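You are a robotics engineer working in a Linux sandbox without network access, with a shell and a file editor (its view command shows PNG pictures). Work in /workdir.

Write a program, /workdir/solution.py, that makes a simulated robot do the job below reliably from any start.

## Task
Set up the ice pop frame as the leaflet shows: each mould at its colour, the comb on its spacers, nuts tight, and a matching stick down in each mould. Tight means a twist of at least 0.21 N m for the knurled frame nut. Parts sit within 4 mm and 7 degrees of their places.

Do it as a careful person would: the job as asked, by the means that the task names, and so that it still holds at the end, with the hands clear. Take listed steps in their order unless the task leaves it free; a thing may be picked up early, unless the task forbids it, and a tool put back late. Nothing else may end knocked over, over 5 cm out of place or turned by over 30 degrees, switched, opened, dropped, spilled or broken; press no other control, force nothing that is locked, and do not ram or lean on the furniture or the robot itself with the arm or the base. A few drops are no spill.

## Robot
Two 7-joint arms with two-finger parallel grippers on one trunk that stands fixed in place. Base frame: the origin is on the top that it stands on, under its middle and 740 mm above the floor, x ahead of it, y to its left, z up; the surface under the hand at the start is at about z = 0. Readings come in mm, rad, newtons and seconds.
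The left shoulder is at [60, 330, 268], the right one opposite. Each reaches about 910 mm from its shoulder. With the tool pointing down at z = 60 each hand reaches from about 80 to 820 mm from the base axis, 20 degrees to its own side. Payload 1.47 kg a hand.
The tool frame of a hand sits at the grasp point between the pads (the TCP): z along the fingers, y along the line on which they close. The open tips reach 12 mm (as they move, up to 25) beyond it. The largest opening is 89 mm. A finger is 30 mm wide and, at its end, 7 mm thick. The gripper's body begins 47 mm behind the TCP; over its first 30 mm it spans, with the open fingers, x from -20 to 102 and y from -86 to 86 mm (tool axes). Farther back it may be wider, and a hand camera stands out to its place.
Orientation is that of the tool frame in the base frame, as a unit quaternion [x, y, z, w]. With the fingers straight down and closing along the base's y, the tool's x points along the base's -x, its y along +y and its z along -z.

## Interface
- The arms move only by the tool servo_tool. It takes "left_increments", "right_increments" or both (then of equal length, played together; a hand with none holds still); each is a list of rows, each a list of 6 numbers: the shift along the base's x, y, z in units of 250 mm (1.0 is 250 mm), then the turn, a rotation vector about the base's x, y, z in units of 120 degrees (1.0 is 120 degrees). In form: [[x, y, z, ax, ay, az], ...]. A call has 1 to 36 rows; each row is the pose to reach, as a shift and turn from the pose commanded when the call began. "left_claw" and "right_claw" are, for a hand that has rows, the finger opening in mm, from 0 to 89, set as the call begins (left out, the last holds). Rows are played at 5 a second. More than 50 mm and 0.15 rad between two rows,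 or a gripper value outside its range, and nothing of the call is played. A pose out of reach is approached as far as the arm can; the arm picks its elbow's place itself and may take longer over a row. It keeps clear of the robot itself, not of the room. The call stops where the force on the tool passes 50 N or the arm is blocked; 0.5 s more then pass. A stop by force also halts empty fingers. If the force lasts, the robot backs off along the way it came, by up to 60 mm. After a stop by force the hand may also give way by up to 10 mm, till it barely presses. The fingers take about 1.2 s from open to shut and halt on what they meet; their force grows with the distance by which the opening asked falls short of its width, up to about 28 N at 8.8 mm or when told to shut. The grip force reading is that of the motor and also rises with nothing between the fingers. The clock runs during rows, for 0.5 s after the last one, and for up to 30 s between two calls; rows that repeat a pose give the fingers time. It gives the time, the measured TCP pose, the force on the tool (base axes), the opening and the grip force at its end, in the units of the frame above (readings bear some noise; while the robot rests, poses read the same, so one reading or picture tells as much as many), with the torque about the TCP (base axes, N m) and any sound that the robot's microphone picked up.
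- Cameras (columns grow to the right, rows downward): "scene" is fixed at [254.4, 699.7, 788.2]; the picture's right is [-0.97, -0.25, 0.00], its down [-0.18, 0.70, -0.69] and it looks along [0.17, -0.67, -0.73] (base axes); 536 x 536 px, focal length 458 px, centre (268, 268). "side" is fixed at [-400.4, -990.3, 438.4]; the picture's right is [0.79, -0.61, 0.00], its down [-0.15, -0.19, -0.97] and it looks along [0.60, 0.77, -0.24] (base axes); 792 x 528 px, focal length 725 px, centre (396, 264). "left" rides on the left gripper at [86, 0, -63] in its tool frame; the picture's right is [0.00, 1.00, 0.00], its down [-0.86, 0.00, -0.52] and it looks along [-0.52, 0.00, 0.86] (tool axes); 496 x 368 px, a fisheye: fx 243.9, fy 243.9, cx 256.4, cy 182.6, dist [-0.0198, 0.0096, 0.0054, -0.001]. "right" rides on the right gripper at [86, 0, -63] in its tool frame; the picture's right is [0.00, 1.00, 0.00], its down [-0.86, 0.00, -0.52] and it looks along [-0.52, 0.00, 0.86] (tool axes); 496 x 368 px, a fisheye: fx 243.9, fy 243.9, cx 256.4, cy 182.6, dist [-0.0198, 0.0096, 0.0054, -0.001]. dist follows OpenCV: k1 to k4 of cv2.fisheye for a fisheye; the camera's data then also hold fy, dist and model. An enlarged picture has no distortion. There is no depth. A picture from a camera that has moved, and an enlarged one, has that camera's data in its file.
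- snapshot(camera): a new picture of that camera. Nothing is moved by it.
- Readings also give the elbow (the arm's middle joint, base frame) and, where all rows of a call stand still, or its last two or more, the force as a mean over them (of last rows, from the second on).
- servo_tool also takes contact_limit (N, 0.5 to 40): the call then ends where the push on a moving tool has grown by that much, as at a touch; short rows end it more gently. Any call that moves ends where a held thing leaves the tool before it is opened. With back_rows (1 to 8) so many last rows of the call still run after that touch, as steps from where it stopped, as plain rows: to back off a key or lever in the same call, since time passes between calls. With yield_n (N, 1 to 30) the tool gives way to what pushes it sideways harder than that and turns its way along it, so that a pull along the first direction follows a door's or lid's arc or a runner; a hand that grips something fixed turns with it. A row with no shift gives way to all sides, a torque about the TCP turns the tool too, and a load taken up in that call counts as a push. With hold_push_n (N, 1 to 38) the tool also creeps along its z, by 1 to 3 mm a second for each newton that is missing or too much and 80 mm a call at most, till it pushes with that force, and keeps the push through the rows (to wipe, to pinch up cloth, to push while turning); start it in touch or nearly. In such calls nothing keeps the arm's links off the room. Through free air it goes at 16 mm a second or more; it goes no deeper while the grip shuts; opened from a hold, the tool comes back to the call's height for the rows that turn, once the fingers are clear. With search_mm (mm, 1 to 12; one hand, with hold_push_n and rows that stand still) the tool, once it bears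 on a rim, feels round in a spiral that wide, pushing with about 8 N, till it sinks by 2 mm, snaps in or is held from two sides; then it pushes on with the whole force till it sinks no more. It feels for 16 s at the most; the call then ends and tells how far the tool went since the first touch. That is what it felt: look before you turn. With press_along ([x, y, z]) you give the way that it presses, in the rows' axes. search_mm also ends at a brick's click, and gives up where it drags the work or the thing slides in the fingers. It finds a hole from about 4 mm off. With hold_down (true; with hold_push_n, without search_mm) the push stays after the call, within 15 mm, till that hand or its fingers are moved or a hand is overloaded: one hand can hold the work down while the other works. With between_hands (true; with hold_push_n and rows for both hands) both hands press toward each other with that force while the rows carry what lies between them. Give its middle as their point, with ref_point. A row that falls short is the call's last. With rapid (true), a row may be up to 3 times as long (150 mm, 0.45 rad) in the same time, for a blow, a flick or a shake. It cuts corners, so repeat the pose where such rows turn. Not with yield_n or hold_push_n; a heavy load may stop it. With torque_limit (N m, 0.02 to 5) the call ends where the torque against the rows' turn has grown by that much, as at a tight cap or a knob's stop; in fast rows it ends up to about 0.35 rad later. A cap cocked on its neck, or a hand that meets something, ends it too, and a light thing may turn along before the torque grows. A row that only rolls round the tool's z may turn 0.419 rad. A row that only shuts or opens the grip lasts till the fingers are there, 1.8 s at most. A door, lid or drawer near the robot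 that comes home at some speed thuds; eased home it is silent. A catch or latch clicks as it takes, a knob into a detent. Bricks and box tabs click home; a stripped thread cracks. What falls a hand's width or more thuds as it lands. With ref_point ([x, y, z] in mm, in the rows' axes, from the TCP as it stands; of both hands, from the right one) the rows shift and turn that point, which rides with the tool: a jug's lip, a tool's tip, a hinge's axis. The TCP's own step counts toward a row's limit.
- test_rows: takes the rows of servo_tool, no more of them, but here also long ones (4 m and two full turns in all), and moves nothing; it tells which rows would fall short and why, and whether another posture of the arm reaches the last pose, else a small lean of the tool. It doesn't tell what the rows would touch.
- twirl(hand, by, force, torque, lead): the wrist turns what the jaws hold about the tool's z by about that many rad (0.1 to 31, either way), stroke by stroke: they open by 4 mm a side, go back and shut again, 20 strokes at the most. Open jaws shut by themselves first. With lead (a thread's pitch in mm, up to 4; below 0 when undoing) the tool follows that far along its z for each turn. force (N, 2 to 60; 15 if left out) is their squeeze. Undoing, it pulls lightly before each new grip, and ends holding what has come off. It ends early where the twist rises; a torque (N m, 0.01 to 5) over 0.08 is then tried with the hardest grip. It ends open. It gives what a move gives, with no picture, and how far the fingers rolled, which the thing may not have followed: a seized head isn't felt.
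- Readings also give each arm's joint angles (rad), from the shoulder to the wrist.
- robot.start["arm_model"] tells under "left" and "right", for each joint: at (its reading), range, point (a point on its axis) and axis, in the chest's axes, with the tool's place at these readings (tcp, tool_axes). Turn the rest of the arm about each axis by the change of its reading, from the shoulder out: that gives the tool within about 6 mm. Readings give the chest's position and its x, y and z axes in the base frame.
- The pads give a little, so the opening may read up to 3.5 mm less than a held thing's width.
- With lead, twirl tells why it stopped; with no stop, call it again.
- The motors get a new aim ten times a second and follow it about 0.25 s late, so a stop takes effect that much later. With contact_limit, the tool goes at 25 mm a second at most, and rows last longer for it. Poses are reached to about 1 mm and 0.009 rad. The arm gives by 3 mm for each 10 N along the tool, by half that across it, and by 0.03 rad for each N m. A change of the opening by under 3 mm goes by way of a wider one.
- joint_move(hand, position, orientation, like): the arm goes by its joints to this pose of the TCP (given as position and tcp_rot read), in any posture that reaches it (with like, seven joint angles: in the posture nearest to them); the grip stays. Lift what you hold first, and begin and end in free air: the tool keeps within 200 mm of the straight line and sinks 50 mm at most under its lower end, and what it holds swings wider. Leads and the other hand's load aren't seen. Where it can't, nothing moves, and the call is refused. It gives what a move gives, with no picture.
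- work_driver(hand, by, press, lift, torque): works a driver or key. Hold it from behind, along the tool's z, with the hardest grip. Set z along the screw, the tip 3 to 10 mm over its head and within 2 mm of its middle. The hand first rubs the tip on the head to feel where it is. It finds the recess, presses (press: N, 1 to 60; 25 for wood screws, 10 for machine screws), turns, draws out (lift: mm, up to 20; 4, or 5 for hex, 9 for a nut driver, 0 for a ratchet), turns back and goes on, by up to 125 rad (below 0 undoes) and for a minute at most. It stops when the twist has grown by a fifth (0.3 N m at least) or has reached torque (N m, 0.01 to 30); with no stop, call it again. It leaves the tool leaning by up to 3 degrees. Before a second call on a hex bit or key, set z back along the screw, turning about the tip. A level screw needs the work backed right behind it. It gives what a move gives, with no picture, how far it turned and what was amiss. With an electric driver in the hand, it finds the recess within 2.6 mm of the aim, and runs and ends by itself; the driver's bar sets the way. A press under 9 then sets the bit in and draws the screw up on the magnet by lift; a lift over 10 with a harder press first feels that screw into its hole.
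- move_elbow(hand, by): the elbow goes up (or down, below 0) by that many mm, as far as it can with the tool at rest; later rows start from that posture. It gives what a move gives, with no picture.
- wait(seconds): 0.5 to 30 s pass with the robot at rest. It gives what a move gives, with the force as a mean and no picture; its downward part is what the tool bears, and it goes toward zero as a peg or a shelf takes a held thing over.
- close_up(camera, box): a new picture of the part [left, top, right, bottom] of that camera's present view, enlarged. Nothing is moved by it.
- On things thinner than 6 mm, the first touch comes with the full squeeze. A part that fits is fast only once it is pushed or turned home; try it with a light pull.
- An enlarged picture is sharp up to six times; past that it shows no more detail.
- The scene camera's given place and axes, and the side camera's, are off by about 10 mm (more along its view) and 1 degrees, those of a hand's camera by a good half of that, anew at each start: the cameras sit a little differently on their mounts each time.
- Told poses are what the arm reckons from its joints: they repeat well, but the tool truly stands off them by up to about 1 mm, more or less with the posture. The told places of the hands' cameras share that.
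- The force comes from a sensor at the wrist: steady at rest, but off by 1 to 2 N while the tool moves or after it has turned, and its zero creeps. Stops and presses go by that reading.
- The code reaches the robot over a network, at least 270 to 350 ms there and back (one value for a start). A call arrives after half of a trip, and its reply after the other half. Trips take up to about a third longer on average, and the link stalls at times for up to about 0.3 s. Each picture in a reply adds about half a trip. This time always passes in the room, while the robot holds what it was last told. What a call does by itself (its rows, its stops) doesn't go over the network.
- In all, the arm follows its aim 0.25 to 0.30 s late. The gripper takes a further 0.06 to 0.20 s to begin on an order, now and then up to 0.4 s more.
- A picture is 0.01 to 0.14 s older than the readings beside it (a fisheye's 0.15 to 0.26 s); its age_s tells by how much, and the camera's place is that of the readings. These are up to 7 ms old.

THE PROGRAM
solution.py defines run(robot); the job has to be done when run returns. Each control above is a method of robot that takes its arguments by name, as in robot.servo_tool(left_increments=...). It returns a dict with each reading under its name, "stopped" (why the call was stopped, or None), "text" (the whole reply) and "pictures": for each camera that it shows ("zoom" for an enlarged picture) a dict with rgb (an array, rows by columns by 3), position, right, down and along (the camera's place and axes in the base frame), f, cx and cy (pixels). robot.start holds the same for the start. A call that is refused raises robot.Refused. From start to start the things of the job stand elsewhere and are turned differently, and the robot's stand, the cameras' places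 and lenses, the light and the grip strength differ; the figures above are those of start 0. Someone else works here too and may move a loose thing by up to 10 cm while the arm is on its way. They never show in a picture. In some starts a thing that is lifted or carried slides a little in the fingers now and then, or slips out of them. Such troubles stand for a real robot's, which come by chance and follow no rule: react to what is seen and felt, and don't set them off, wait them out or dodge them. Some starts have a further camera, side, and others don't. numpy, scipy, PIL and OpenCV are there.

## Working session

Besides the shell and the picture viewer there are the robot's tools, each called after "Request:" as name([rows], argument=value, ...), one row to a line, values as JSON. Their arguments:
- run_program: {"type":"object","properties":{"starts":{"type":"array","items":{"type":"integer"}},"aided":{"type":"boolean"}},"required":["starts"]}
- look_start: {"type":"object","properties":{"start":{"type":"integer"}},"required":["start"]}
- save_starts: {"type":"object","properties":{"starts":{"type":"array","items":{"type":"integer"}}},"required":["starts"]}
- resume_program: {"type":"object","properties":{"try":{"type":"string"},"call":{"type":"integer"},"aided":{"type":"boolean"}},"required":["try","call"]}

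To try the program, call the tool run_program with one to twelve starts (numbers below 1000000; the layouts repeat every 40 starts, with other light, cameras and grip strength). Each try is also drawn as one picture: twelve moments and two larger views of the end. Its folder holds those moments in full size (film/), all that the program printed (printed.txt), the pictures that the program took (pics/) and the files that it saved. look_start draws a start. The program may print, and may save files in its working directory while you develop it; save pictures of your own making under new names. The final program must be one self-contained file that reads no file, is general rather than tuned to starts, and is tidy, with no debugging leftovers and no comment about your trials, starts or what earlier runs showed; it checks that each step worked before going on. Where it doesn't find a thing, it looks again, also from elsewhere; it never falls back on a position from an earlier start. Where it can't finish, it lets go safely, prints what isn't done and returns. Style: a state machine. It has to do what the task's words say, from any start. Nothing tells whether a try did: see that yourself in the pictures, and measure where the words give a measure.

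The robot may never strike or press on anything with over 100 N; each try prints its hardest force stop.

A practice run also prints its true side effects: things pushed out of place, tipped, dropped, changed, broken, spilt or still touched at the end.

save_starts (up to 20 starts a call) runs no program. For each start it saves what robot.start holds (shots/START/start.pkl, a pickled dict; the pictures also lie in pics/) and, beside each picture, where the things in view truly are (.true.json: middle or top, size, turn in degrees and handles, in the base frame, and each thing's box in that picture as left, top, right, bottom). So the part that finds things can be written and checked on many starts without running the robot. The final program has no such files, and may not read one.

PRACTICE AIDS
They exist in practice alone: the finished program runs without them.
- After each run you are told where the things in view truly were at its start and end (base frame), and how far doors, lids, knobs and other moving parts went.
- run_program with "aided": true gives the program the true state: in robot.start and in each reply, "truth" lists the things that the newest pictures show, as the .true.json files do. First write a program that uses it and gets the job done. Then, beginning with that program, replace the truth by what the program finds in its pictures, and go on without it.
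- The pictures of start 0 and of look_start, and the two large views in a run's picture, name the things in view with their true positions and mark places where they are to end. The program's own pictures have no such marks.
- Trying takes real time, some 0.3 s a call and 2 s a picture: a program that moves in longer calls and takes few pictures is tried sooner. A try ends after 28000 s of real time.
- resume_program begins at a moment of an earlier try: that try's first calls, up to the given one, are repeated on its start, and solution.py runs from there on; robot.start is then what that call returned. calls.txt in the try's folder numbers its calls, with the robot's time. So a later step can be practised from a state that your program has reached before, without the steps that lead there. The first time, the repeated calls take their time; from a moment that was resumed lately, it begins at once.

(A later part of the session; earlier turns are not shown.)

```bash
cd /workdir && cat src/h_lookout.py src/i_grasp.py
```

```text
# ---------------------------------------------------------------- looking

SEEN = 0.55


class Lookout:
    """Keeps the cell's knowledge of the things up to date."""

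    def __init__(self, cell):
        self.cell = cell

    def look(self, points, far, views, arms=None, pitches=(28,), width=None):
        """Adds the most telling new view of these points to the views."""
        arm = self.cell.go_to_see(points, far, views, arms, pitches)
        views.append(arm.picture(np.mean(points, axis=0), width) if width else arm.picture())
        views[-1].robot_bodies += [Body(arm.load.shape, arm.load.pose) for arm in self.cell.arms if arm.load]

    def first_looks(self):
        """Lifts each hand where it is and tips its camera down, to find the table and with it the wall."""
        cell, views = self.cell, []
        balls = np.vstack([arm.balls(arm.linkage.told) for arm in cell.arms] + [cell.trunk[:3]])
        for arm in sorted(cell.arms, key=lambda arm: -arm.pose[2, 3]):
            goal = arm.pose @ about(Z * -200, Y * (25 * DEG - np.arcsin(arm.pose[2, 0])))
            goal[2, 3] = 400
            arm.move(between(arm.pose, goal))
            views.append(arm.picture(slope=1.4))
        fixed = [View(picture, Mount(), (), balls) for name, picture in cell.robot.start["pictures"].items()
                 if name not in HANDS]
        cell.table = find_table(views + fixed, [arm.linkage.shoulder for arm in cell.arms])
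        return views

    def survey(self):
        """Finds how the cameras sit on the hands, and every thing on the table. Returns the labels' colours."""
        cell, views = self.cell, self.first_looks()
        mounts = [Freedom(arm.mount, (4, 4, 10, 0.7, 0.7, 0.7), np.eye(4)) for arm in cell.arms]
        for count in (7, 2, 2, 2):
            for _ in range(count):
                self.look(cell.table_points(), 470, views)
            comb = find_part(views, COMBS, "blue", Ground(cell.table.pose, TABLE_SIZE, 5.0), [], 0)
            if comb:
                fit(views, [Freedom(comb, ON_TABLE)], [], (12, 8, 5, 3), True, mounts)
                cell.frame = find_fixture(views, FRAME, cell.table, [comb])
            if cell.frame:
                break
        else:
            raise Trouble("the frame or the comb wasn't found")
        cell.things = [cell.frame, comb]
        fit(views, [Freedom(thing, ON_TABLE) for thing in cell.things], cell.things, (4, 3, 2, 2), mounts=mounts)
        comb.refit(views, cell.things)
        self.find_missing(views)
        near = self.near_views()
        fit(views + near, [Freedom(thing, ON_TABLE) for thing in (cell.frame, comb)], cell.things, (6, 4), mounts=mounts)
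        labels = self.read_labels(views + near)
        self.calibrate(views, near, mounts)
        self.search(views + near)
        return labels

    def near_views(self):
        """Views of the frame from near by, with each camera and from several sides."""
        near, points = [], apply(self.cell.frame.pose, [[x, 0, PLATE_TOP] for x in SLOTS])
        for arm in self.cell.arms:
            own = []
            with contextlib.suppress(NoWay):
                for pitches in ((0,), (25, -15), (0,)):
                    self.look(points, 230, own, [arm], pitches)
            near += own
        return near

    def calibrate(self, views, near, mounts):
        """Fits both camera mounts closely, to near views of the frame and of their own fingers."""
        cell = self.cell
        fingers = [Freedom(Body(FINGER, body.pose, only_in=view), (0.2, 0.2, 0.2, 0, 0, 0))
                   for view in near for body in view.robot_bodies if body.shape is FINGER]
        free = [Freedom(body, ON_TABLE) for body in [cell.frame] + cell.parts(COMBS)]
        fit(views + near, free + fingers, cell.things, (4, 3, 2, 2), mounts=mounts)
        if support(near, cell.frame, cell.things)[0] < SEEN:
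            raise Trouble("the frame isn't where it was")
        for thing in cell.things:
            freedom = thing.freedom() if isinstance(thing, Part) else Freedom(thing, ON_TABLE)
            fit(views + near, [freedom], cell.things, (3, 2))

    def read_labels(self, views):
        """Turns the known frame so that its labels are on its -y side, and returns their colours."""
        frame = self.cell.frame
        patch = np.array([[x, -47, z] for x in np.linspace(-17, 17, 6) for z in (58, 62, 72, 76)])
        for _ in range(6):
            readings = []
            for pose in (frame.pose, frame.pose @ turn(Z * np.pi)):
                votes = np.zeros((len(SLOTS), len(COLOURS)))
                for view, (k, x) in itertools.product(views, enumerate(SLOTS)):
                    points = apply(pose, patch + X * x)
                    if unit(view.eye - points[0]) @ pose[:3, 1] < -0.2:
                        shown = view.shows(points, [thing for thing in self.cell.things if thing is not frame])
                        columns, rows = np.int32(np.rint(view.project(points[shown]))).T
                        votes[k] += np.bincount(view.colours[rows, columns], minlength=len(COLOURS))
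                readings.append((votes[:, [COLOURS.index(colour) for colour in FLAVOURS]], pose))
            votes, frame.pose = max(readings, key=lambda reading: reading[0].sum())
            labels = [FLAVOURS[k] for k in votes.argmax(1)]
            if sorted(labels) == sorted(2 * FLAVOURS) and np.all(votes.max(1) > 8 + 0.6 * votes.sum(1)):
                return labels
            sides = [[x, y, 66] for x in SLOTS for y in (-49, 49)]
            self.look(apply(frame.pose, sides), 300, views, pitches=(-15,))
        raise Trouble("the frame's labels can't be read")

    def missing(self):
        shapes = [thing.shape for thing in self.cell.things]
        return ([shape for shape in FIXTURES if shape not in shapes],
                [(kind, colour) for kind, colour, count in PARTS for _ in range(count - len(self.cell.parts(kind, colour)))])

    def find_missing(self, views):
        """Adds to the known things whichever of the missing ones these views show."""
        cell = self.cell
        fixtures, parts = self.missing()
        for shape in fixtures:
            cell.things += filter(None, [find_fixture(views, shape, cell.table, cell.things)])
        ground = Ground(cell.table.pose, TABLE_SIZE, 5.0)
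        for kind, colour in parts:
            cell.things += filter(None, [find_part(views, kind, colour, ground, cell.things)])

    def search(self, views):
        """Looks over the table from more and more places, as long as a part is missing."""
        for far in (400, 330, 330, 330, 280):
            self.find_missing(views)
            if not self.missing()[1]:
                return
            for _ in range(3):
                self.look(self.cell.table_points(), far, views)
        self.find_missing(views)

    def rescan(self, point):
        """Looks anew around a point, forgets what is no longer where it was, and finds it again."""
        cell, views = self.cell, []
        for _ in range(3):
            self.look(circle(200, 20, point[:2], 6).tolist() + [[*point[:2], 20]], 370, views)
        self.follow_frame(views)
        cell.things = [thing for thing in cell.things if thing is cell.frame or not self.doubts(views, thing)]
        self.search(views)

    def study(self, part):
        """Finds from near by how a part lies, or that it isn't there."""
        cell, views = self.cell, []
        size = 130 + 2 * part.shape.radius
        for pitches in ((28, 0), (0,), (0, -15)):
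            self.look([part.bulk], 150 + size / 2, views, pitches=pitches, width=size)
        self.fit_frame(views)
        cell.things.remove(part)
        found = find_part(views, part.kind, part.colour, Ground(flat(*part.bulk[:2], 0), (size, size), 3.0), cell.things)
        if found:
            found.studied = True
            cell.things.append(found)

    def doubts(self, views, thing, within=2.5):
        """Whether these views should show a good deal of a thing, and don't."""
        others = self.cell.things
        share, tried = support(views, thing, others, within)
        if tried < 0.12 * len(thing.shape.points):
            return False
        return share < 0.5 or (thing.colour not in (None, "white") and colour_share(views, thing, others) < 0.35)

    def check_around(self, view, point):
        """Makes sure that the things near a point are where they were."""
        things = self.cell.things
        for thing in things:
            if norm(thing.middle - point) < thing.shape.radius + 70 and self.doubts([view], thing, within=4):
                raise Trouble(f"something has changed around {np.round(thing.middle)}")

    def fit_frame(self, views, span=8.0):
        """Fits the frame, with what sits in it. Returns whether these views bear it out."""
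        cell, frame = self.cell, self.cell.frame
        group = [frame] + cell.riders
        before, start = [thing.pose for thing in group], frame.pose
        for reach in (0, span):
            frame.pose = shift(-Z * start[2, 3]) @ start
            if reach:
                slide(views, frame, cell.things, reach)
            for rider in group[1:]:
                rider.pose = frame.pose @ inverse(start) @ rider.pose
            fit(views, [Freedom(frame, (4, 4, 0.3, 0, 0, 2), riders=group[1:])], cell.things, (6, 3, 2))
            shares, counts = np.array([support(views, thing, cell.things, within=0.8) for thing in group]).T
            if shares @ counts >= SEEN * counts.sum():
                return True
            for thing, pose in zip(group, before):
                thing.pose = pose
        return False

    def follow_frame(self, views):
        """Finds the frame again if it has been moved, and takes what sits in it along."""
        cell, frame = self.cell, self.cell.frame
        for _ in range(4):
            if self.fit_frame(views):
                return
            for _ in range(2):
                self.look(apply(frame.pose, oblong(450, 200, 40)), 420, views)
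            found = find_fixture(views, FRAME, cell.table, [], least_share=0.3)
            if found:
                half_turn = turn(Z * np.pi * (found.pose[:3, 0] @ frame.pose[:3, 0] < 0))
                change = found.pose @ half_turn @ inverse(frame.pose)
                for thing in [frame] + cell.riders:
                    thing.pose = change @ thing.pose
        raise Trouble("the frame wasn't found again")

    def fit_load(self, arm, views, roll=0.3):
        """Finds how the load sits between the fingers, where it may have slid along the pads and turned on them.

        Its distance from the camera shows least, so that is left as it was unless the picture speaks against it.
        """
        part, others, start = arm.load, self.cell.things, arm.load.pose
        pads = arm.pose @ shift(Z * (tip_reach(arm.opening) - 7))
        sight = pads @ turn(Y * -46 * DEG)
        guesses = [(0, 0, 0.1, 0.12), (0, 0, 2, 0.04)] + [(angle, 16, 2, 0) for angle in (0, 7, -7, 15, -15, 25, -25)]
        results = []
        for angle, span, freedom, bonus in guesses:
            part.pose = about(pads[:3, 3], pads[:3, 1] * angle * DEG) @ start
            if span:
                slide(views, part, others, span, (pads[:3, 0], pads[:3, 2]))
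            fit(views, [Freedom(part, (3, 0.5, freedom, roll, 0.3 + 2 * freedom, 0.3), sight)], others, (10, 6, 3, 2, 2))
            results.append((support(views, part, others, within=0.3)[0] + bonus, part.pose))
            if len(results) > 1 and max(share for share, _ in results) > 0.85:
                break
        share, pose = max(results, key=lambda pair: pair[0])
        part.pose = pose if share > 0.5 else start
        arm.load_in_tool = inverse(arm.pose) @ part.pose
        return share > 0.5


# ---------------------------------------------------------------- planning grips

class Grip:
    """One way to hold a part: the tool's pose in the part's frame, as the fingers close and once they hold it.

    The hand may pitch about the line between its pads, stand aside of that line, or come in with a slight roll.
    """

    def __init__(self, kind, place, width, pitch, depth, play, aside, roll):
        self.width, self.opening = width, min(width + 2 * play, OPEN)
        self.pitch, self.roll = pitch, roll
        self.is_coaxial = pitch == aside == roll == 0 and place[2, 2] > 0.9
        on_line = place @ pointing_down(0, pitch * DEG)
        reach = [aside, 0, depth - tip_reach(width)]
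        self.in_part = self.at_pick = on_line @ shift(reach)
        if roll:
            low_tip = [0, np.sign(roll) * (self.opening / 2 + 3.7), tip_reach(width)]
            self.at_pick = self.in_part @ about(low_tip, X * roll * DEG)
        self.standoff = 28 + min(45, depth - ((kind.shape.corners - place[:3, 3]) @ on_line[:3, 2]).min())
        self.cost = (4 * kind.depths.index(depth) + 2 * (width != kind.widths[0]) + 5 * (self.opening < width + 10)
                     + 6 * (kind is COMBS and pitch != 0) + 8 * (aside != 0) + 0.7 * abs(roll))

    def backed_off(self, pose):
        return pose @ shift(-Z * self.standoff)


class Hook(Grip):
    """The lower corners of two leaning finger tips, set in neighbouring funnels of the comb to draw it to one side."""

    def __init__(self, x, side, lean, camera_up):
        self.width = self.opening = SLOTS[1] - SLOTS[0] - 7.3
        self.pitch, self.roll, self.standoff = camera_up * lean, 0, 35
        self.in_part = self.at_pick = (shift([x, 2.5 * side, COMB_TOP + 1.5])
                                       @ pointing_down(-side * camera_up * np.pi / 2, self.pitch * DEG)
                                       @ shift([10.5 * camera_up, 0, 4.5 - tip_reach(self.opening)]))


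@functools.cache
def grips_of(kind):
    places = [(flat(0, 0, yaw * DEG, kind.grip_height), width) for yaw, width in kind.widths.items()]
    length = kind.shape.high[2]
    if length < OPEN:
        places += [(shift(Z * length / 2) @ turn(X * side * np.pi / 2), length) for side in (-1, 1)]
    variants = [(7, 0, 0), (3.5, 0, 0)]
    if kind is MOULDS:
        variants += [(3.5, 0, side * roll) for side in (-1, 1) for roll in (5, 10)]
    else:
        variants += [(3.5, side * 9, 0) for side in (-1, 1)]
    return [Grip(kind, *place, pitch, depth, *variant) for place, pitch, depth, variant
            in itertools.product(places, range(-180, 180, 10), kind.depths, variants)]


class Transfer:
    """A plan to take a part by a grip and set it down at a goal, which is its seat or a place on the way."""

    def __init__(self, arm, part, grip, goal, cost):
        self.arm, self.part, self.grip, self.goal, self.cost = arm, part, grip, goal, cost
        self.seat = None

    @property
    def pick(self):
        return self.part.pose @ self.grip.at_pick

    @property
    def place(self):
        return self.goal @ inverse(self.arm.load_in_tool)

    @property
    def short(self):
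        return self.part.pose[2, 3] - self.goal[2, 3]

    @property
    def depth(self):
        return self.seat.mouth - self.seat.height if self.seat else 0.0


def lean_cost(down):
    """A cost for a tool whose z has this downward part."""
    lean = np.arccos(np.clip(down, -1, 1))
    return np.where(lean < 75 * DEG, 5 * lean + 5 * lean ** 2, np.inf)


class GripPlanner:
    """Weighs the ways of taking one part and setting it down. Poses at which an arm has failed are shunned."""

    def __init__(self, cell, part, shunned, *left_out):
        self.cell, self.part, self.shunned = cell, part, shunned
        self.space = cell.space(part, *left_out)
        self.known = {}

    def tightness(self, arm, grip, pose):
        """A cost for how little room the arm has at this pose and on its way out; endless where it has none."""
        key = arm.hand, grip.opening, np.int32(np.rint(100 * pose)).tobytes()
            self.known[key] = self.weigh(arm, grip, pose)

    def weigh(self, arm, grip, pose):
        balls = hand_balls(grip.opening)
        stages = [(0, balls), (0, hand_balls(grip.width)), (12, balls), (25, balls)]
        if any(self.space.gap(move_balls(pose @ shift(-Z * back), hand), 5) < 1 for back, hand in stages):
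            return np.inf
        gap = np.inf
        for place in (shift(Z * 8) @ pose, grip.backed_off(pose)):
            joints = arm.linkage.posture(place)
            gap = -np.inf if joints is None else min(gap, arm.gap(self.space, joints, balls))
            if gap < 1:
                return np.inf
        hand = move_balls(pose, balls)
        to_trunk = ball_gaps(hand, self.cell.trunk).min()
        to_other = ball_gaps(hand, arm.other.linkage.column()[-1:]).min()
        failures = sum(12 if norm(turn_between(pose, at)) < 0.3 else 5
                       for other, at in self.shunned if arm is other and norm((pose - at)[:3, 3]) < 25)
        return np.square(max(0, 9 - gap) / 2) + max(0, 30 - to_trunk) / 2 + max(0, 110 - to_other) / 12 + failures

    def best_goal(self, arm, grip, pick, goals, limit=np.inf):
        """The cheapest of these goals (each a cost and a pose) for a part that is held by this grip."""
        lean = lean_cost(-goals[0][1][2, :3] @ grip.in_part[:3, 2])
        options = [(cost + lean + 0.4 * arm.effort(goal @ grip.in_part, pick), goal)
                   for cost, goal in goals if cost + lean < limit]
        best = limit, None
        for cost, goal in sorted(options, key=lambda option: option[0]):
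            if cost >= best[0]:
                break
            best = min(best, (cost + self.tightness(arm, grip, goal @ grip.in_part), goal), key=lambda option: option[0])
        return best

    def plan(self, goals, coaxial=False):
        """The cheapest transfer to one of these goals, or None."""
        grips = [grip for grip in grips_of(self.part.kind) if goals and (grip.is_coaxial or not coaxial)]
        if not grips:
            return None
        now = lean_cost(-np.array([grip.at_pick[:3, 2] for grip in grips]) @ self.part.pose[2, :3])
        now += [grip.cost for grip in grips]
        later = lean_cost(-np.array([grip.in_part[:3, 2] for grip in grips]) @ goals[0][1][2, :3])
        best, limit = None, np.inf
        for k, arm in itertools.product(np.argsort(now + later), self.cell.arms):
            if now[k] + later[k] >= limit - 1:
                break
            pick = self.part.pose @ grips[k].at_pick
            cost = now[k] + 0.4 * arm.effort(pick)
            if cost + later[k] < limit:
                cost += self.tightness(arm, grips[k], pick)
            if cost + later[k] < limit:
                rest, goal = self.best_goal(arm, grips[k], pick, goals, limit - cost)
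                if goal is not None:
                    limit = cost + rest
                    best = Transfer(arm, self.part, grips[k], goal, limit)
        return best

    def handiest(self, point):
        """The arm that reaches a point best: the nearer one, unless it is hemmed in."""
        return min(self.cell.arms, key=lambda arm: norm(arm.linkage.shoulder - point)
                   - 3 * min(self.space.box_gaps(arm.linkage.shoulder[None], slice(None)).min(), 265))

    def free_places(self, arms, toward, rest):
        """Goals on open parts of the table that these arms reach, on the way toward a point."""
        cell, part = self.cell, self.part
        steps = [np.arange(90 - side / 2, side / 2 - 90, 20.0) for side in TABLE_SIZE]
        points = apply(cell.table.pose, [[x, y, 3] for x, y in itertools.product(*steps)])
        room = np.minimum(self.space.box_gaps(points, slice(-1)).min(0),
                          ball_gaps(np.pad(points, ((0, 0), (0, 1))), self.space.balls) - 40)
        costs = np.square(np.maximum(0, 85 - room) / 14) + (norm(points - part.middle) + norm(points - toward)) / 130
        for arm in arms:
            costs += np.square(np.maximum(0, np.abs(norm((points - arm.linkage.shoulder)[:, :2]) - 430) - 170) / 25)
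        costs[room < 38] = np.inf
        lowest = apply(rest, part.shape.corners)[:, 2].min()
        lying = shift(-apply(rest, part.shape.middle) * [1, 1, 0] - Z * lowest) @ rest
        goals = []
        while costs.min() < np.inf and len(goals) < 140:
            point = points[costs.argmin()]
            poses = [flat(*point[:2], yaw * DEG) @ lying for yaw in range(0, 360, 30)]
            goals += [(costs.min(), pose) for pose in poses
                      if self.space.gap(move_balls(pose, shape_balls(part.shape)), floor=False) > 12]
            costs[norm(points - point) < 90] = np.inf
        return [(cost - goals[0][0], goal) for cost, goal in goals]

    def plan_into(self, seat):
        poses = [self.part.pose] if self.part.seat is seat else seat.poses()
        plan = self.plan([(0, pose) for pose in poses], coaxial=seat.kind is NUTS)
        if plan:
            plan.seat = seat
        return plan

    def place_aside(self, arm, grip):
        """An open place on the table for a part that is already held."""
        for rest in self.part.kind.rests:
            goals = self.free_places([arm], self.part.middle, rest)
            if goals and (goal := self.best_goal(arm, grip, arm.pose, goals)[1]) is not None:
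                return goal
        raise NoWay(f"there is no place to set the {self.part} down")

    def plan_aside(self, toward):
        """A transfer to an open place on the table, in the best of the part's rests that can be reached."""
        arms = {self.handiest(self.part.middle), self.handiest(toward)}
        plans = (self.plan(self.free_places(arms, toward, rest)) for rest in self.part.kind.rests)
        return next(filter(None, plans), None) or (self.plan_drag() if self.part.kind is COMBS else None)

    def plan_drag(self):
        """A transfer that draws the comb sideways along the table, to where a hand has room to grip it."""
        part, plans = self.part, []
        grips = [grip for grip in grips_of(COMBS) if grip.is_coaxial]
        at_start = self.space.gap(part.balls(), floor=False)
        for far, side, x, arm in itertools.product(range(12, 80, 6), (-1, 1), (0, -48, 48), self.cell.arms):
            goal = part.pose @ shift(Y * side * far)
            room = max(self.space.gap(move_balls(goal @ grip.at_pick, hand_balls(grip.opening)), floor=False)
                       for grip in grips)
            gap = self.space.gap(move_balls(goal, shape_balls(COMB)), floor=False)
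            if room > 3 and gap > min(at_start, 0):
                for hook in (Hook(x, side, lean, camera_up) for lean in (22, 35) for camera_up in (1, -1)):
                    cost = sum(self.tightness(arm, hook, pose @ hook.in_part) for pose in (part.pose, goal))
                    cost += far / 10 + abs(x) / 8 + max(0, 12 - room) + max(0, 12 - gap)
                    plans.append(Transfer(arm, part, hook, goal, cost))
        return min((plan for plan in plans if plan.cost < np.inf), key=lambda plan: plan.cost, default=None)
```

```bash
cd /workdir && cat src/c_vision.py src/d_search.py
```

```text
# ---------------------------------------------------------------- pictures

HUES = {"orange": (12, 42), "yellow": (43, 70), "green": (105, 175), "blue": (200, 245), "pink": (305, 357)}
COLOURS = ["dark", "white"] + list(HUES)
BALL_POINTS = 1.08 * unit(np.array([v for v in itertools.product((-1, 0, 1), repeat=3) if any(v)], float))


class Body:
    """A shape somewhere in the room. One that moves between views may be there only in one of them."""

    def __init__(self, shape, pose, colour=None, only_in=None):
        self.shape, self.pose, self.colour, self.only_in = shape, pose, colour, only_in

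    @property
    def middle(self):
        return apply(self.pose, self.shape.middle)

    def hides(self, eye, points):
        back = inverse(self.pose)
        return self.shape.hides(apply(back, eye), apply(back, points))


class Mount:
    """How a camera truly sits, from where it is said to sit."""

    def __init__(self):
        self.pose = np.eye(4)


class View:
    """A picture without distortion, with its camera, and the robot's parts as bodies and balls."""

    def __init__(self, picture, mount, robot_bodies=(), balls=NO_BALLS):
        self.rgb = cv2.GaussianBlur(np.asarray(picture["rgb"], np.float32), (0, 0), 0.7)
        self.size = np.array(self.rgb.shape[1::-1])
        self.told = camera_pose(picture)
        self.f = picture["f"]
        self.centre = np.array([picture["cx"], picture["cy"]]) - 0.5
        self.mount, self.robot_bodies = mount, list(robot_bodies)
        local = apply(inverse(self.told), balls[:, :3])
        aside = np.abs(local[:, :2]) - 1.6 * balls[:, 3:]
        self.balls = balls[np.all(aside * self.f < local[:, 2:] * self.size / 2, axis=1) & (local[:, 2] > 0)]
        self.colours = sort_colours(self.rgb)

    @property
    def pose(self):
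        return self.told @ self.mount.pose

    @property
    def eye(self):
        return self.pose[:3, 3]

    def project(self, points):
        local = apply(inverse(self.pose), points)
        return self.centre + self.f * local[..., :2] / np.maximum(local[..., 2:], 1.0)

    def at_height(self, pixels, z):
        """The points at height z that these pixels show."""
        rays = np.c_[(pixels - self.centre) / self.f, np.ones(len(pixels))] @ self.pose[:3, :3].T
        return self.eye + rays * (z - self.eye[2]) / np.minimum(rays[:, 2:], -0.01)

    def holds(self, pixels, border=0):
        return np.all((pixels >= border) & (pixels <= self.size - 1 - border), axis=-1)

    def behind_arm(self, points):
        rays, centres = points - self.eye, self.balls[:, :3] - self.eye
        along = np.clip(unit(rays) @ centres.T, 0, norm(rays)[:, None])
        apart = np.sum(centres ** 2, axis=1) - 2 * along * (unit(rays) @ centres.T) + along ** 2
        return np.any(apart < self.balls[:, 3] ** 2, axis=1)

    def shows(self, points, bodies=()):
        shown = self.holds(self.project(points), 5) & ~self.behind_arm(points)
        for body in itertools.chain(bodies, self.robot_bodies):
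            shown &= ~body.hides(self.eye, points)
        return shown

    def scale(self, point):
        """Pixels for each mm at this point."""
        return self.f / max(apply(inverse(self.pose), point)[2], 40.0)

    def mask(self, colour):
        return self.colours == COLOURS.index(colour)

    def covered(self, bodies, grow=0, balls=()):
        """The pixels that these bodies and balls cover, grown by so many."""
        clouds = [apply(body.pose, solid.corners) for body in bodies for solid in body.shape.solids]
        covered = np.zeros(self.colours.shape, np.uint8)
        for cloud in clouds + [ball[:3] + ball[3] * BALL_POINTS for ball in balls]:
            if apply(inverse(self.pose), cloud)[:, 2].max() > 20:
                corners = np.int32(np.clip(self.project(cloud), -9000, 9000) * 8)
                cv2.fillConvexPoly(covered, cv2.convexHull(corners), 1, shift=3)
        return cv2.dilate(covered, np.ones((2 * grow + 1,) * 2, np.uint8)) > 0

    def open_pixels(self, bodies=(), grow=1):
        return ~self.covered(self.robot_bodies, 3, self.balls) & ~self.covered(bodies, grow)


def camera_pose(picture):
    pose = shift(picture["position"])
    axes = np.column_stack([picture["right"], picture["down"], picture["along"]])
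    pose[:3, :3] = Rotation.from_matrix(axes).as_matrix()
    return pose


def sort_colours(rgb):
    """Each pixel's index in COLOURS, once the cast of the grey surroundings is taken out."""
    some = rgb[::4, ::4].reshape(-1, 3)
    grey = some[(np.ptp(some, axis=1) < 0.25 * some.max(1)) & (some.max(1) > 35) & (some.max(1) < 245)]
    cast = grey.mean(0) if len(grey) > 200 else np.ones(3)
    hue, strength, value = cv2.split(cv2.cvtColor(rgb * np.float32(cast.mean() / cast), cv2.COLOR_RGB2HSV))
    table_value = np.percentile(grey.max(1), 35) if len(grey) > 200 else 80
    nearby = cv2.medianBlur(np.uint8(np.minimum(value, 255)), 45)
    colours = np.uint8((strength < 0.27) & (value > np.minimum(np.clip(1.55 * table_value, 85, 150), 1.22 * nearby + 6)))
    vivid = (strength > 0.27) & (strength * value > 14)
    for name, (low, high) in HUES.items():
        colours[vivid & (hue >= low) & (hue <= high) & ((name != "blue") | (strength > 0.42))] = COLOURS.index(name)
    return colours


def sample(image, pixels):
    pixels = np.float32(pixels)
    return cv2.remap(image, pixels[..., 0], pixels[..., 1], cv2.INTER_LINEAR, borderMode=cv2.BORDER_REPLICATE)


# ---------------------------------------------------------------- fitting shapes to pictures

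class Trace:
    """The edges that a body should show in a view, and what the picture holds across each of them."""

    def __init__(self, view, body, others, reach, by_colour=False):
        shape, camera = body.shape, view.pose
        eye = apply(inverse(body.pose), camera[:3, 3])
        sight = eye - shape.points
        front_a = np.sum(shape.face_a * sight, axis=1) > 0
        front_b = np.sum(shape.face_b * sight, axis=1) > 0
        outline = front_a != front_b
        index = np.flatnonzero(outline if by_colour else outline | (shape.sharp & front_a))
        index = index[view.holds(view.project(apply(body.pose, shape.points[index])), 3) & (body.only_in in (None, view))]
        index = index[~shape.hides(eye, shape.points[index]) | shape.on_rim[index]]
        index = index[~view.behind_arm(apply(body.pose, shape.points[index]))]
        if by_colour:
            beside = shape.points[index] + 0.6 * (shape.face_a + shape.face_b)[index]
            index = index[~shape.hides(eye, eye + 3 * (beside - eye))]
        for other in itertools.chain(others, view.robot_bodies):
            if other is not body and len(index) and may_overlap(camera[:3, 3], body, other):
                index = index[~other.hides(camera[:3, 3], apply(body.pose, shape.points[index]))]
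        self.index, self.reach = index, reach
        if not len(index):
            return
        axes = body.pose[:3, :3].T
        self.points = apply(body.pose, shape.points[index])
        self.pixels = view.project(self.points)
        along = unit(view.project(self.points + 0.1 * shape.tangents[index] @ axes) - self.pixels)
        outward = view.project(self.points + 0.1 * (shape.face_a + shape.face_b)[index] @ axes) - self.pixels
        across = along[:, ::-1] * [1, -1]
        across[np.sum(across * outward, axis=1) < 0] *= -1
        local = apply(inverse(camera), self.points)
        slope = np.c_[across, -np.sum(across * local[:, :2], axis=1) / local[:, 2]]
        self.gain = (slope * view.f / local[:, 2:]) @ camera[:3, :3].T
        line = self.pixels[:, None] + np.arange(-reach - 2, reach + 3)[:, None] * across[:, None]
        image = np.float32(view.mask(body.colour)) if by_colour else view.rgb
        profile = sum(sample(image, line + k * along[:, None]) for k in (-1.5, 0, 1.5)) / 3
        if by_colour:
            profile = ndimage.gaussian_filter1d(profile, 1.0, axis=1)
            self.contrast = 10 * np.maximum(profile[:, :-2] - profile[:, 2:], 0)
        else:
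            change = norm(profile[:, 2:] - profile[:, :-2])
            self.contrast = change / (3 + 0.035 * profile[:, 1:-1].mean(2))

    def edges(self):
        """For each point, how many pixels off its likeliest edge lies, and how clear that is (0 to 1)."""
        before, here, after = self.contrast[:, :-2], self.contrast[:, 1:-1], self.contrast[:, 2:]
        steps = np.arange(-self.reach, self.reach + 1)
        peak = (here >= before) & (here > after) & (here > 0.8)
        clear = np.where(peak, here / (here + 2), 0)
        best = np.argmax(clear * np.exp(-np.square(steps / self.reach)), axis=1)
        pick = np.arange(len(best)), best
        a, b, c = before[pick], here[pick], after[pick]
        return steps[best] + np.clip(0.5 * (c - a) / np.maximum(2 * b - a - c, 1e-6), -0.5, 0.5), clear[pick]


def may_overlap(eye, a, b):
    to_a, to_b = a.middle - eye, b.middle - eye
    far_a, far_b = np.sqrt(to_a @ to_a), np.sqrt(to_b @ to_b)
    if far_a < a.shape.radius or far_b < b.shape.radius:
        return True
    return to_a @ to_b > far_a * far_b * np.cos(np.arcsin(a.shape.radius / far_a) + np.arcsin(b.shape.radius / far_b))


class Freedom:
    """How far a fit may move a thing and its riders: the spread of three shifts (mm) and three turns (degrees)."""

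    def __init__(self, thing, spread, axes=None, riders=()):
        self.things = [thing, *riders]
        self.spread = np.array(spread, float) * [1, 1, 1, DEG, DEG, DEG] + 1e-7
        self.axes = shift(thing.middle) if axes is None else axes
        self.first = [thing.pose for thing in self.things]
        self.moved = np.zeros(6)

    def move(self, step):
        self.moved += step
        for thing, first in zip(self.things, self.first):
            thing.pose = self.axes @ shift(self.moved[:3]) @ turn(self.moved[3:]) @ inverse(self.axes) @ first


def pixel_rates(trace, axes):
    """How the traced edges move in the picture with shifts along and turns about these axes."""
    lever = np.cross(trace.points - axes[:3, 3], trace.gain)
    return np.c_[trace.gain @ axes[:3, :3], lever @ axes[:3, :3]]


ON_TABLE = (30, 30, 0, 0, 0, 20)
ANY_WAY = (30, 30, 30, 20, 20, 20)
ARM_ERROR = np.array([0.4, 0.4, 0.4, 0.06 * DEG, 0.06 * DEG, 0.06 * DEG])


def fit(views, bodies, others=(), reaches=(8, 4, 2, 2), by_colour=False, mounts=()):
    """Moves bodies and camera mounts (given as Freedoms) until their edges lie on those in the views.

    With several views, each camera may also stand a little off its told place.
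    """
    free = list(bodies) + list(mounts)
    size = 6 * len(free)
    stiffness = np.concatenate([f.spread for f in free]) ** -2
    slack = np.diag((ARM_ERROR * (1 if len(views) > 1 else 1e-3)) ** -2)
    for reach in reaches:
        equations = []
        for view in views:
            rows = []
            for k, body, thing in [(k, body, thing) for k, body in enumerate(bodies) for thing in body.things]:
                trace = Trace(view, thing, others, reach, by_colour)
                if len(trace.index):
                    rates = np.zeros((len(trace.index), size + 6))
                    rates[:, 6 * k:6 * k + 6] = pixel_rates(trace, body.axes @ shift(body.moved[:3]))
                    rates[:, size:] = -pixel_rates(trace, view.pose)
                    for j, mount in enumerate(mounts, len(bodies)):
                        if view.mount in mount.things:
                            rates[:, 6 * j:6 * j + 6] = rates[:, size:]
                    rows.append((rates, *trace.edges()))
            if rows:
                equations.append([np.concatenate(column) for column in zip(*rows)])
        errors = [offsets for _, offsets, _ in equations]
        for tolerance in (0.7 * reach, 0.45 * reach, 0.3 * reach, 0.3 * reach):
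            matrix = np.diag(stiffness)
            pull = -stiffness * np.concatenate([f.moved for f in free])
            own_shares = []
            for (rates, offsets, clear), error in zip(equations, errors):
                weight = clear / np.square(1 + np.square(error / tolerance)) / max(1.0, 0.3 * reach) ** 2
                sums = (rates.T * weight) @ np.c_[rates, offsets]
                own = np.linalg.solve(sums[size:, size:-1] + slack, sums[size:])
                rest = sums[:size] - sums[:size, size:-1] @ own
                matrix += rest[:, :size]
                pull += rest[:, -1]
                own_shares.append(own)
            step = np.linalg.solve(matrix, pull)
            errors = [offsets - rates @ np.r_[step, own[:, -1] - own[:, :size] @ step]
                      for (rates, offsets, _), own in zip(equations, own_shares)]
        for k, freedom in enumerate(free):
            freedom.move(step[6 * k:6 * k + 6])


def slide(views, body, others, span, directions=(X, Y), by_colour=False):
    """Shifts a body by up to span along two directions, to where most of its edges meet edges."""
    steps = np.linspace(-span, span, 41)
    moves = (steps[:, None, None] * directions[0] + steps[None, :, None] * directions[1]).reshape(-1, 3)
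    votes = np.zeros(len(moves))
    for view in views:
        probe = Trace(view, body, others, 1, by_colour)
        if not len(probe.index):
            continue
        reach = int(np.clip(1.2 * span * np.median(norm(probe.gain)), 3, 150))
        trace = Trace(view, body, others, reach, by_colour)
        clear = ndimage.maximum_filter1d(trace.contrast / (trace.contrast + 2), 1 + 2 * (reach // 25), axis=1)
        clear = ndimage.gaussian_filter1d(clear, 0.5 + reach / 40, axis=1)
        clear = np.pad(clear - clear.mean(1, keepdims=True), ((0, 0), (1, 1)))
        column = np.clip(np.rint(trace.gain @ moves.T).astype(int) + reach + 2, 0, 2 * reach + 4)
        votes += np.take_along_axis(clear, column, axis=1).sum(0)
    body.pose = shift(moves[np.argmax((votes + 1e-6) * (1 - 0.1 * norm(moves) / span))]) @ body.pose


def support(views, body, others=(), within=0.5):
    """The share of a body's edges that the views show within so many mm, and the number of points tried."""
    found = tried = 0
    for view in views:
        trace = Trace(view, body, others, int(np.clip(1.5 * within * view.scale(body.middle), 4, 12)))
        if len(trace.index):
            offsets, clear = trace.edges()
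            found += np.sum((clear > 0) & (np.abs(offsets) < np.maximum(1.2, within * norm(trace.gain))))
            tried += len(offsets)
    return found / max(tried, 1), tried


# ---------------------------------------------------------------- finding things

class Ground:
    """A grid over a part of the room, on which views are laid as if all that they show were at one height."""

    def __init__(self, pose, size, cell):
        self.counts = [fft.next_fast_len(int(side / cell)) for side in size]
        self.cell = cell
        self.pose = pose @ shift([-cell * self.counts[0] / 2, -cell * self.counts[1] / 2, 0])
        rows, columns = np.indices(self.counts[::-1]) * cell
        self.points = apply(self.pose, np.dstack([columns, rows, 0 * rows]))

    def lay(self, view, image, z):
        relative = inverse(view.pose) @ self.pose @ shift(Z * z)
        lens = np.array([[view.f, 0, view.centre[0]], [0, view.f, view.centre[1]], Z])
        warp = lens @ relative[:3, [0, 1, 3]] * [self.cell, self.cell, 1]
        laid = cv2.warpPerspective(image, warp, self.counts, flags=cv2.INTER_LINEAR | cv2.WARP_INVERSE_MAP)
        laid[(self.points + Z * z - view.eye) @ view.pose[:3, 2] < 30] = 0
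        return laid

    def edges(self, views, z, known=()):
        """The edges at height z on which the views agree: their strength, and twice their angle as its phase."""
        total, count = 0, 1.5
        for view in views:
            shown = self.lay(view, np.uint8(view.open_pixels(known)), z)
            shown = cv2.erode(shown, np.ones((5, 5), np.uint8))
            laid = self.lay(view, np.log(cv2.GaussianBlur(view.rgb, (0, 0), self.cell / 5) + 25), z)
            slope = cv2.Sobel(laid, -1, 1, 0) + 1j * cv2.Sobel(laid, -1, 0, 1)
            doubled = np.square(slope).mean(2)
            total, count = total + shown * doubled / (np.abs(doubled) + 0.15), count + shown
        return ndimage.gaussian_filter(total / count, 0.8)

    def match(self, views, shape, heights, yaws, known=(), bears=()):
        """The likeliest level poses of a shape, by its edges at these heights. It may have to bear some points."""
        layers = []
        for z in heights:
            level = (np.abs(shape.points[:, 2] - z) < 0.1) & (np.abs(shape.tangents[:, 2]) < 0.1)
            spectrum = fft.fft2(self.edges(views, z, known).astype(np.complex64))
            layers.append((spectrum, shape.points[level] @ [1, 1j, 0], shape.tangents[level] @ [1, 1j, 0]))
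        peaks = []
        for yaw in yaws:
            total = 0
            for spectrum, points, tangents in layers:
                cells = points * np.exp(1j * yaw) / self.cell
                marks = np.zeros_like(spectrum)
                marks[np.rint(cells.imag).astype(int), np.rint(cells.real).astype(int)] = -tangents ** 2
                total = total + spectrum * np.conj(fft.fft2(marks) * np.complex64(np.exp(2j * yaw)))
            score = fft.ifft2(total).real
            turned = turn(Z * (yaw + heading(self.pose[:3, 0])))
            for point in bears:
                score *= np.all(np.abs((point - self.points) @ turned[:3, :2]) < shape.high[:2] - 30, axis=2)
            best = np.unravel_index(np.argmax(score), score.shape)
            peaks.append((score[best], shift(self.points[best]) @ turned))
        poses = []
        for _, pose in sorted(peaks, key=lambda peak: -peak[0]):
            if all(norm(apply(pose, shape.corners) - apply(other, shape.corners)).max() > 8 * self.cell
                   for other in poses):
                poses.append(pose)
        return poses[:6]


def find_table(views, shoulders):
    ground = Ground(flat(350, 0, 0), (2300, 2700), 9.0)
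    return Body(TABLE, ground.match(views, TABLE, [0], np.arange(-75, 76) * DEG, bears=shoulders)[0])


SOCKETS = {(MOULD, RACK): np.array([[x, y, 8.0] for x, y in CUPS]),
           (STICK, HOLDER): np.array([[x, y, 4.0] for x in (-48, 0, 48) for y in (-30, 30)])}
FIXTURES = {FRAME: ([PLATE_TOP], np.arange(0, 180, 1.5), None), LEAFLET: ([6, 264], np.arange(-130, -49, 1.5), None),
            RACK: ([5.5, 29], np.arange(0, 180, 3), "white"), HOLDER: ([74], np.arange(0, 180, 4), "white")}


def find_fixture(views, shape, table, known, least_share=0.45):
    """The frame, the leaflet, the rack or the stick holder, or None if the views don't show it well."""
    heights, yaws, colour = FIXTURES[shape]
    best, best_share = None, least_share
    for pose in Ground(table.pose, TABLE_SIZE, 4.0).match(views, shape, heights, yaws * DEG, known):
        body = Body(shape, pose, colour)
        fit(views, [Freedom(body, ON_TABLE)], known, (4, 2))
        share = support(views, body, known)[0] * (min(1, 0.4 + colour_share(views, body, known)) if colour else 1)
        if share > best_share:
            best, best_share = body, share
        if best_share > 0.75:
            break
    return best


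def colour_share(views, body, others):
    """The share of a body's open outline that has its colour."""
    others = [other for other in others if other is not body]
    solid = body.shape.solids[0]
    points = apply(body.pose, np.vstack([solid.middle + share * (solid.corners - solid.middle) for share in (0.4, 0.8)]))
    right = total = 1
    for view in views:
        shown = view.shows(points, [other for other in others if may_overlap(view.eye, body, other)])
        columns, rows = np.int32(np.rint(view.project(points[shown]))).T
        right, total = right + view.mask(body.colour)[rows, columns].sum(), total + len(rows)
    return right / total


class Part(Body):
    """A part of the job. It is at rest if it lies in one of its kind's ways on something level, and else it leans."""

    def __init__(self, kind, colour, pose):
        super().__init__(kind.shape, pose, colour)
        self.kind = kind
        self.at_rest = self.studied = False
        self.seat = None

    def __str__(self):
        return f"{self.colour} {self.kind.name}"

    @property
    def bulk(self):
        return apply(self.pose, self.kind.middle)

    def balls(self):
        return move_balls(self.pose, shape_balls(self.shape))

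    def freedom(self):
        return Freedom(self, (30, 30, 0, 0, 0, 0 if self.stands_round else 20) if self.at_rest else (3, 3, 3, 5, 5, 5))

    @property
    def stands_round(self):
        return self.kind.is_round and abs(self.pose[2, 2]) > 0.9

    def settle(self, bodies, lean=10 * DEG, gap=9.0):
        """Sets the part level on what is under it, if it is within that lean and gap of lying so."""
        twins = [self.pose @ turn(Z * angle) for angle in np.arange(0, 360, 3 if self.kind.is_round else 180) * DEG]
        twins += [twin @ about(self.kind.middle, X * np.pi) for twin in twins if self.kind is SPACERS]
        twin, rest = max(itertools.product(twins, self.kind.rests), key=lambda pair: pair[0][2, :3] @ pair[1][2, :3])
        levelling = lean_between(twin[:3, :3] @ rest[2, :3], Z)
        pose = about(self.bulk, levelling) @ twin
        levels = [0.0]
        for body in bodies:
            local = apply(inverse(body.pose), self.bulk)
            if body is self or np.any(local[:2] < body.shape.low[:2]) or np.any(local[:2] > body.shape.high[:2]):
                continue
            levels.append(apply(body.pose, body.shape.solids[0].corners)[:, 2].max())
            for socket in SOCKETS.get((self.shape, body.shape), []):
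                if norm(local - self.kind.middle - socket) < 14 and tilt_of(self.pose) < 2 * lean:
                    self.pose, self.at_rest = body.pose @ shift(socket), True
                    return
        above = min(apply(pose, self.shape.corners)[:, 2].min() - np.array(levels), key=abs)
        self.at_rest = norm(levelling) < lean and abs(above) < gap
        if self.at_rest:
            self.pose = shift(-Z * above) @ pose

    def refit(self, views, others, span=0.0):
        """Fits the part anew, from up to span away and in each of its likenesses. Returns its share of support."""
        start, results = self.pose, []
        for bonus, likeness in zip((0.02, 0), [np.eye(4)] + self.kind.likenesses):
            self.pose = start @ likeness
            if self.kind is STICKS and self.pose[2, 2] < -0.7:
                continue
            if span:
                slide(views, self, others, span)
            fit(views, [self.freedom()], others, (6, 3, 2, 2) if span else (3, 2, 2))
            results.append((support(views, self, others)[0] + bonus, self.pose))
        share, self.pose = max(results, key=lambda pair: pair[0])
        return share


class Evidence:
    """For each view, how much each pixel speaks for or against a part of one kind and colour that isn't known yet."""

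    def __init__(self, views, kind, colour, known):
        self.views, self.kind, self.weights = views, kind, []
        for view in views:
            own = view.mask(colour)
            alike = [b for b in known if b.colour == colour or (b.colour is None and colour == "white")]
            fresh = own & view.open_pixels(alike, 2 if colour == "white" else 1)
            _, patches, stats, middles = cv2.connectedComponentsWithStats(np.uint8(fresh))
            scales = np.array([view.scale(point) for point in view.at_height(np.nan_to_num(middles), 60)])
            vast = stats[:, cv2.CC_STAT_AREA] > 1.2 * kind.area * scales ** 2
            weight = np.where(view.mask("dark") & ~view.covered(known), -1.0, -0.35)
            weight[own] = 0
            weight[fresh] = np.where(view.covered([b for b in known if b.colour is None]), 0.5, 1.0)[fresh]
            weight[fresh & vast[patches]] = -0.1
            self.weights.append(np.float32(weight * view.open_pixels()))

    def likely_points(self, ground, count, dice):
        """Points drawn from where the views agree on the colour."""
        heights = np.arange(8, 120, 12)
        votes = np.array([sum(ground.lay(view, weight, z) for view, weight in zip(self.views, self.weights))
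                          for z in heights], float)
        votes = np.maximum(votes - 0.4 * votes.max(), 0) ** 2 + 1e-12
        layer, *cell = np.unravel_index(dice.choice(votes.size, count, p=votes.ravel() / votes.sum()), votes.shape)
        return ground.points[tuple(cell)] + heights[layer, None] * Z

    def score(self, middles, axes):
        """The weighted area that a part's outline covers in all views, for many poses at once."""
        skin = np.float32((self.kind.skin - self.kind.middle) @ axes.transpose(0, 2, 1) + middles[:, None])
        total = 0
        for view, weight in zip(self.views, self.weights):
            pixels = np.float32(view.project(skin))
            areas = np.abs(np.einsum("hj,hjk->hk", unit(view.eye - middles), axes) @ self.kind.skin_normals.T) / 2
            total = total + np.sum(areas * cv2.remap(weight, pixels, None, cv2.INTER_LINEAR), axis=1)
        return total

    def evolve(self, middles, axes, tipping, dice):
        """The best score and pose that grow out of these poses by ever smaller random changes."""
        for spread in np.geomspace(1, 0.12, 9):
            lowest = ((self.kind.shape.corners - self.kind.middle) @ axes[:, 2].T).min(0)
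            middles[:, 2] = np.maximum(middles[:, 2], -lowest)
            scores = self.score(middles, axes)
            order = np.argsort(-scores)
            kept = np.r_[order[:10], np.repeat(order[:20], 9)]
            middles, axes = middles[kept], axes[kept]
            steps = dice.normal(size=(2, 180, 3)) * spread
            middles[10:] += np.einsum("hjk,hk->hj", axes[10:], steps[0] * (2 + 0.07 * self.kind.size))
            angle = min(0.3, 16 / self.kind.size.max())
            axes[10:] = Rotation.from_rotvec(steps[1] * [tipping, tipping, 1] * angle).as_matrix() @ axes[10:]
        pose = shift(middles[0])
        pose[:3, :3] = axes[0]
        return scores.max(), pose @ shift(-self.kind.middle)


def find_part(views, kind, colour, ground, known, least_share=0.5):
    """The likeliest part of this kind and colour besides the known things, or None."""
    evidence, dice = Evidence(views, kind, colour, known), np.random.default_rng(len(views))
    middles = evidence.likely_points(ground, 500, dice)
    yaws = Rotation.from_rotvec(dice.uniform(0, 2 * np.pi, (500, 1)) * Z).as_matrix()
    found = [evidence.evolve(middles.copy(), yaws @ rest[:3, :3], 0, dice) for rest in kind.rests]
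    top, pose = max(found, key=lambda pair: pair[0])
    if kind in (MOULDS, STICKS):
        middles = apply(pose, kind.middle) + 5 * dice.normal(size=(500, 3))
        found.append(evidence.evolve(middles, Rotation.random(500, dice).as_matrix(), 1, dice))
        top = max(top, found[-1][0])
    best, best_merit = None, 0.0
    for score, pose in found:
        if score > max(0.75 * top, 0.17 * kind.area):
            part = Part(kind, colour, pose)
            part.settle(known, gap=60 if kind is COMBS else 9)
            share = part.refit(views, known)
            merit = share + 0.5 * score / top + 0.12 * part.at_rest + 0.06 * (tilt_of(part.pose) < 0.01)
            if share >= least_share and merit > best_merit:
                best, best_merit = part, merit
    return best
```

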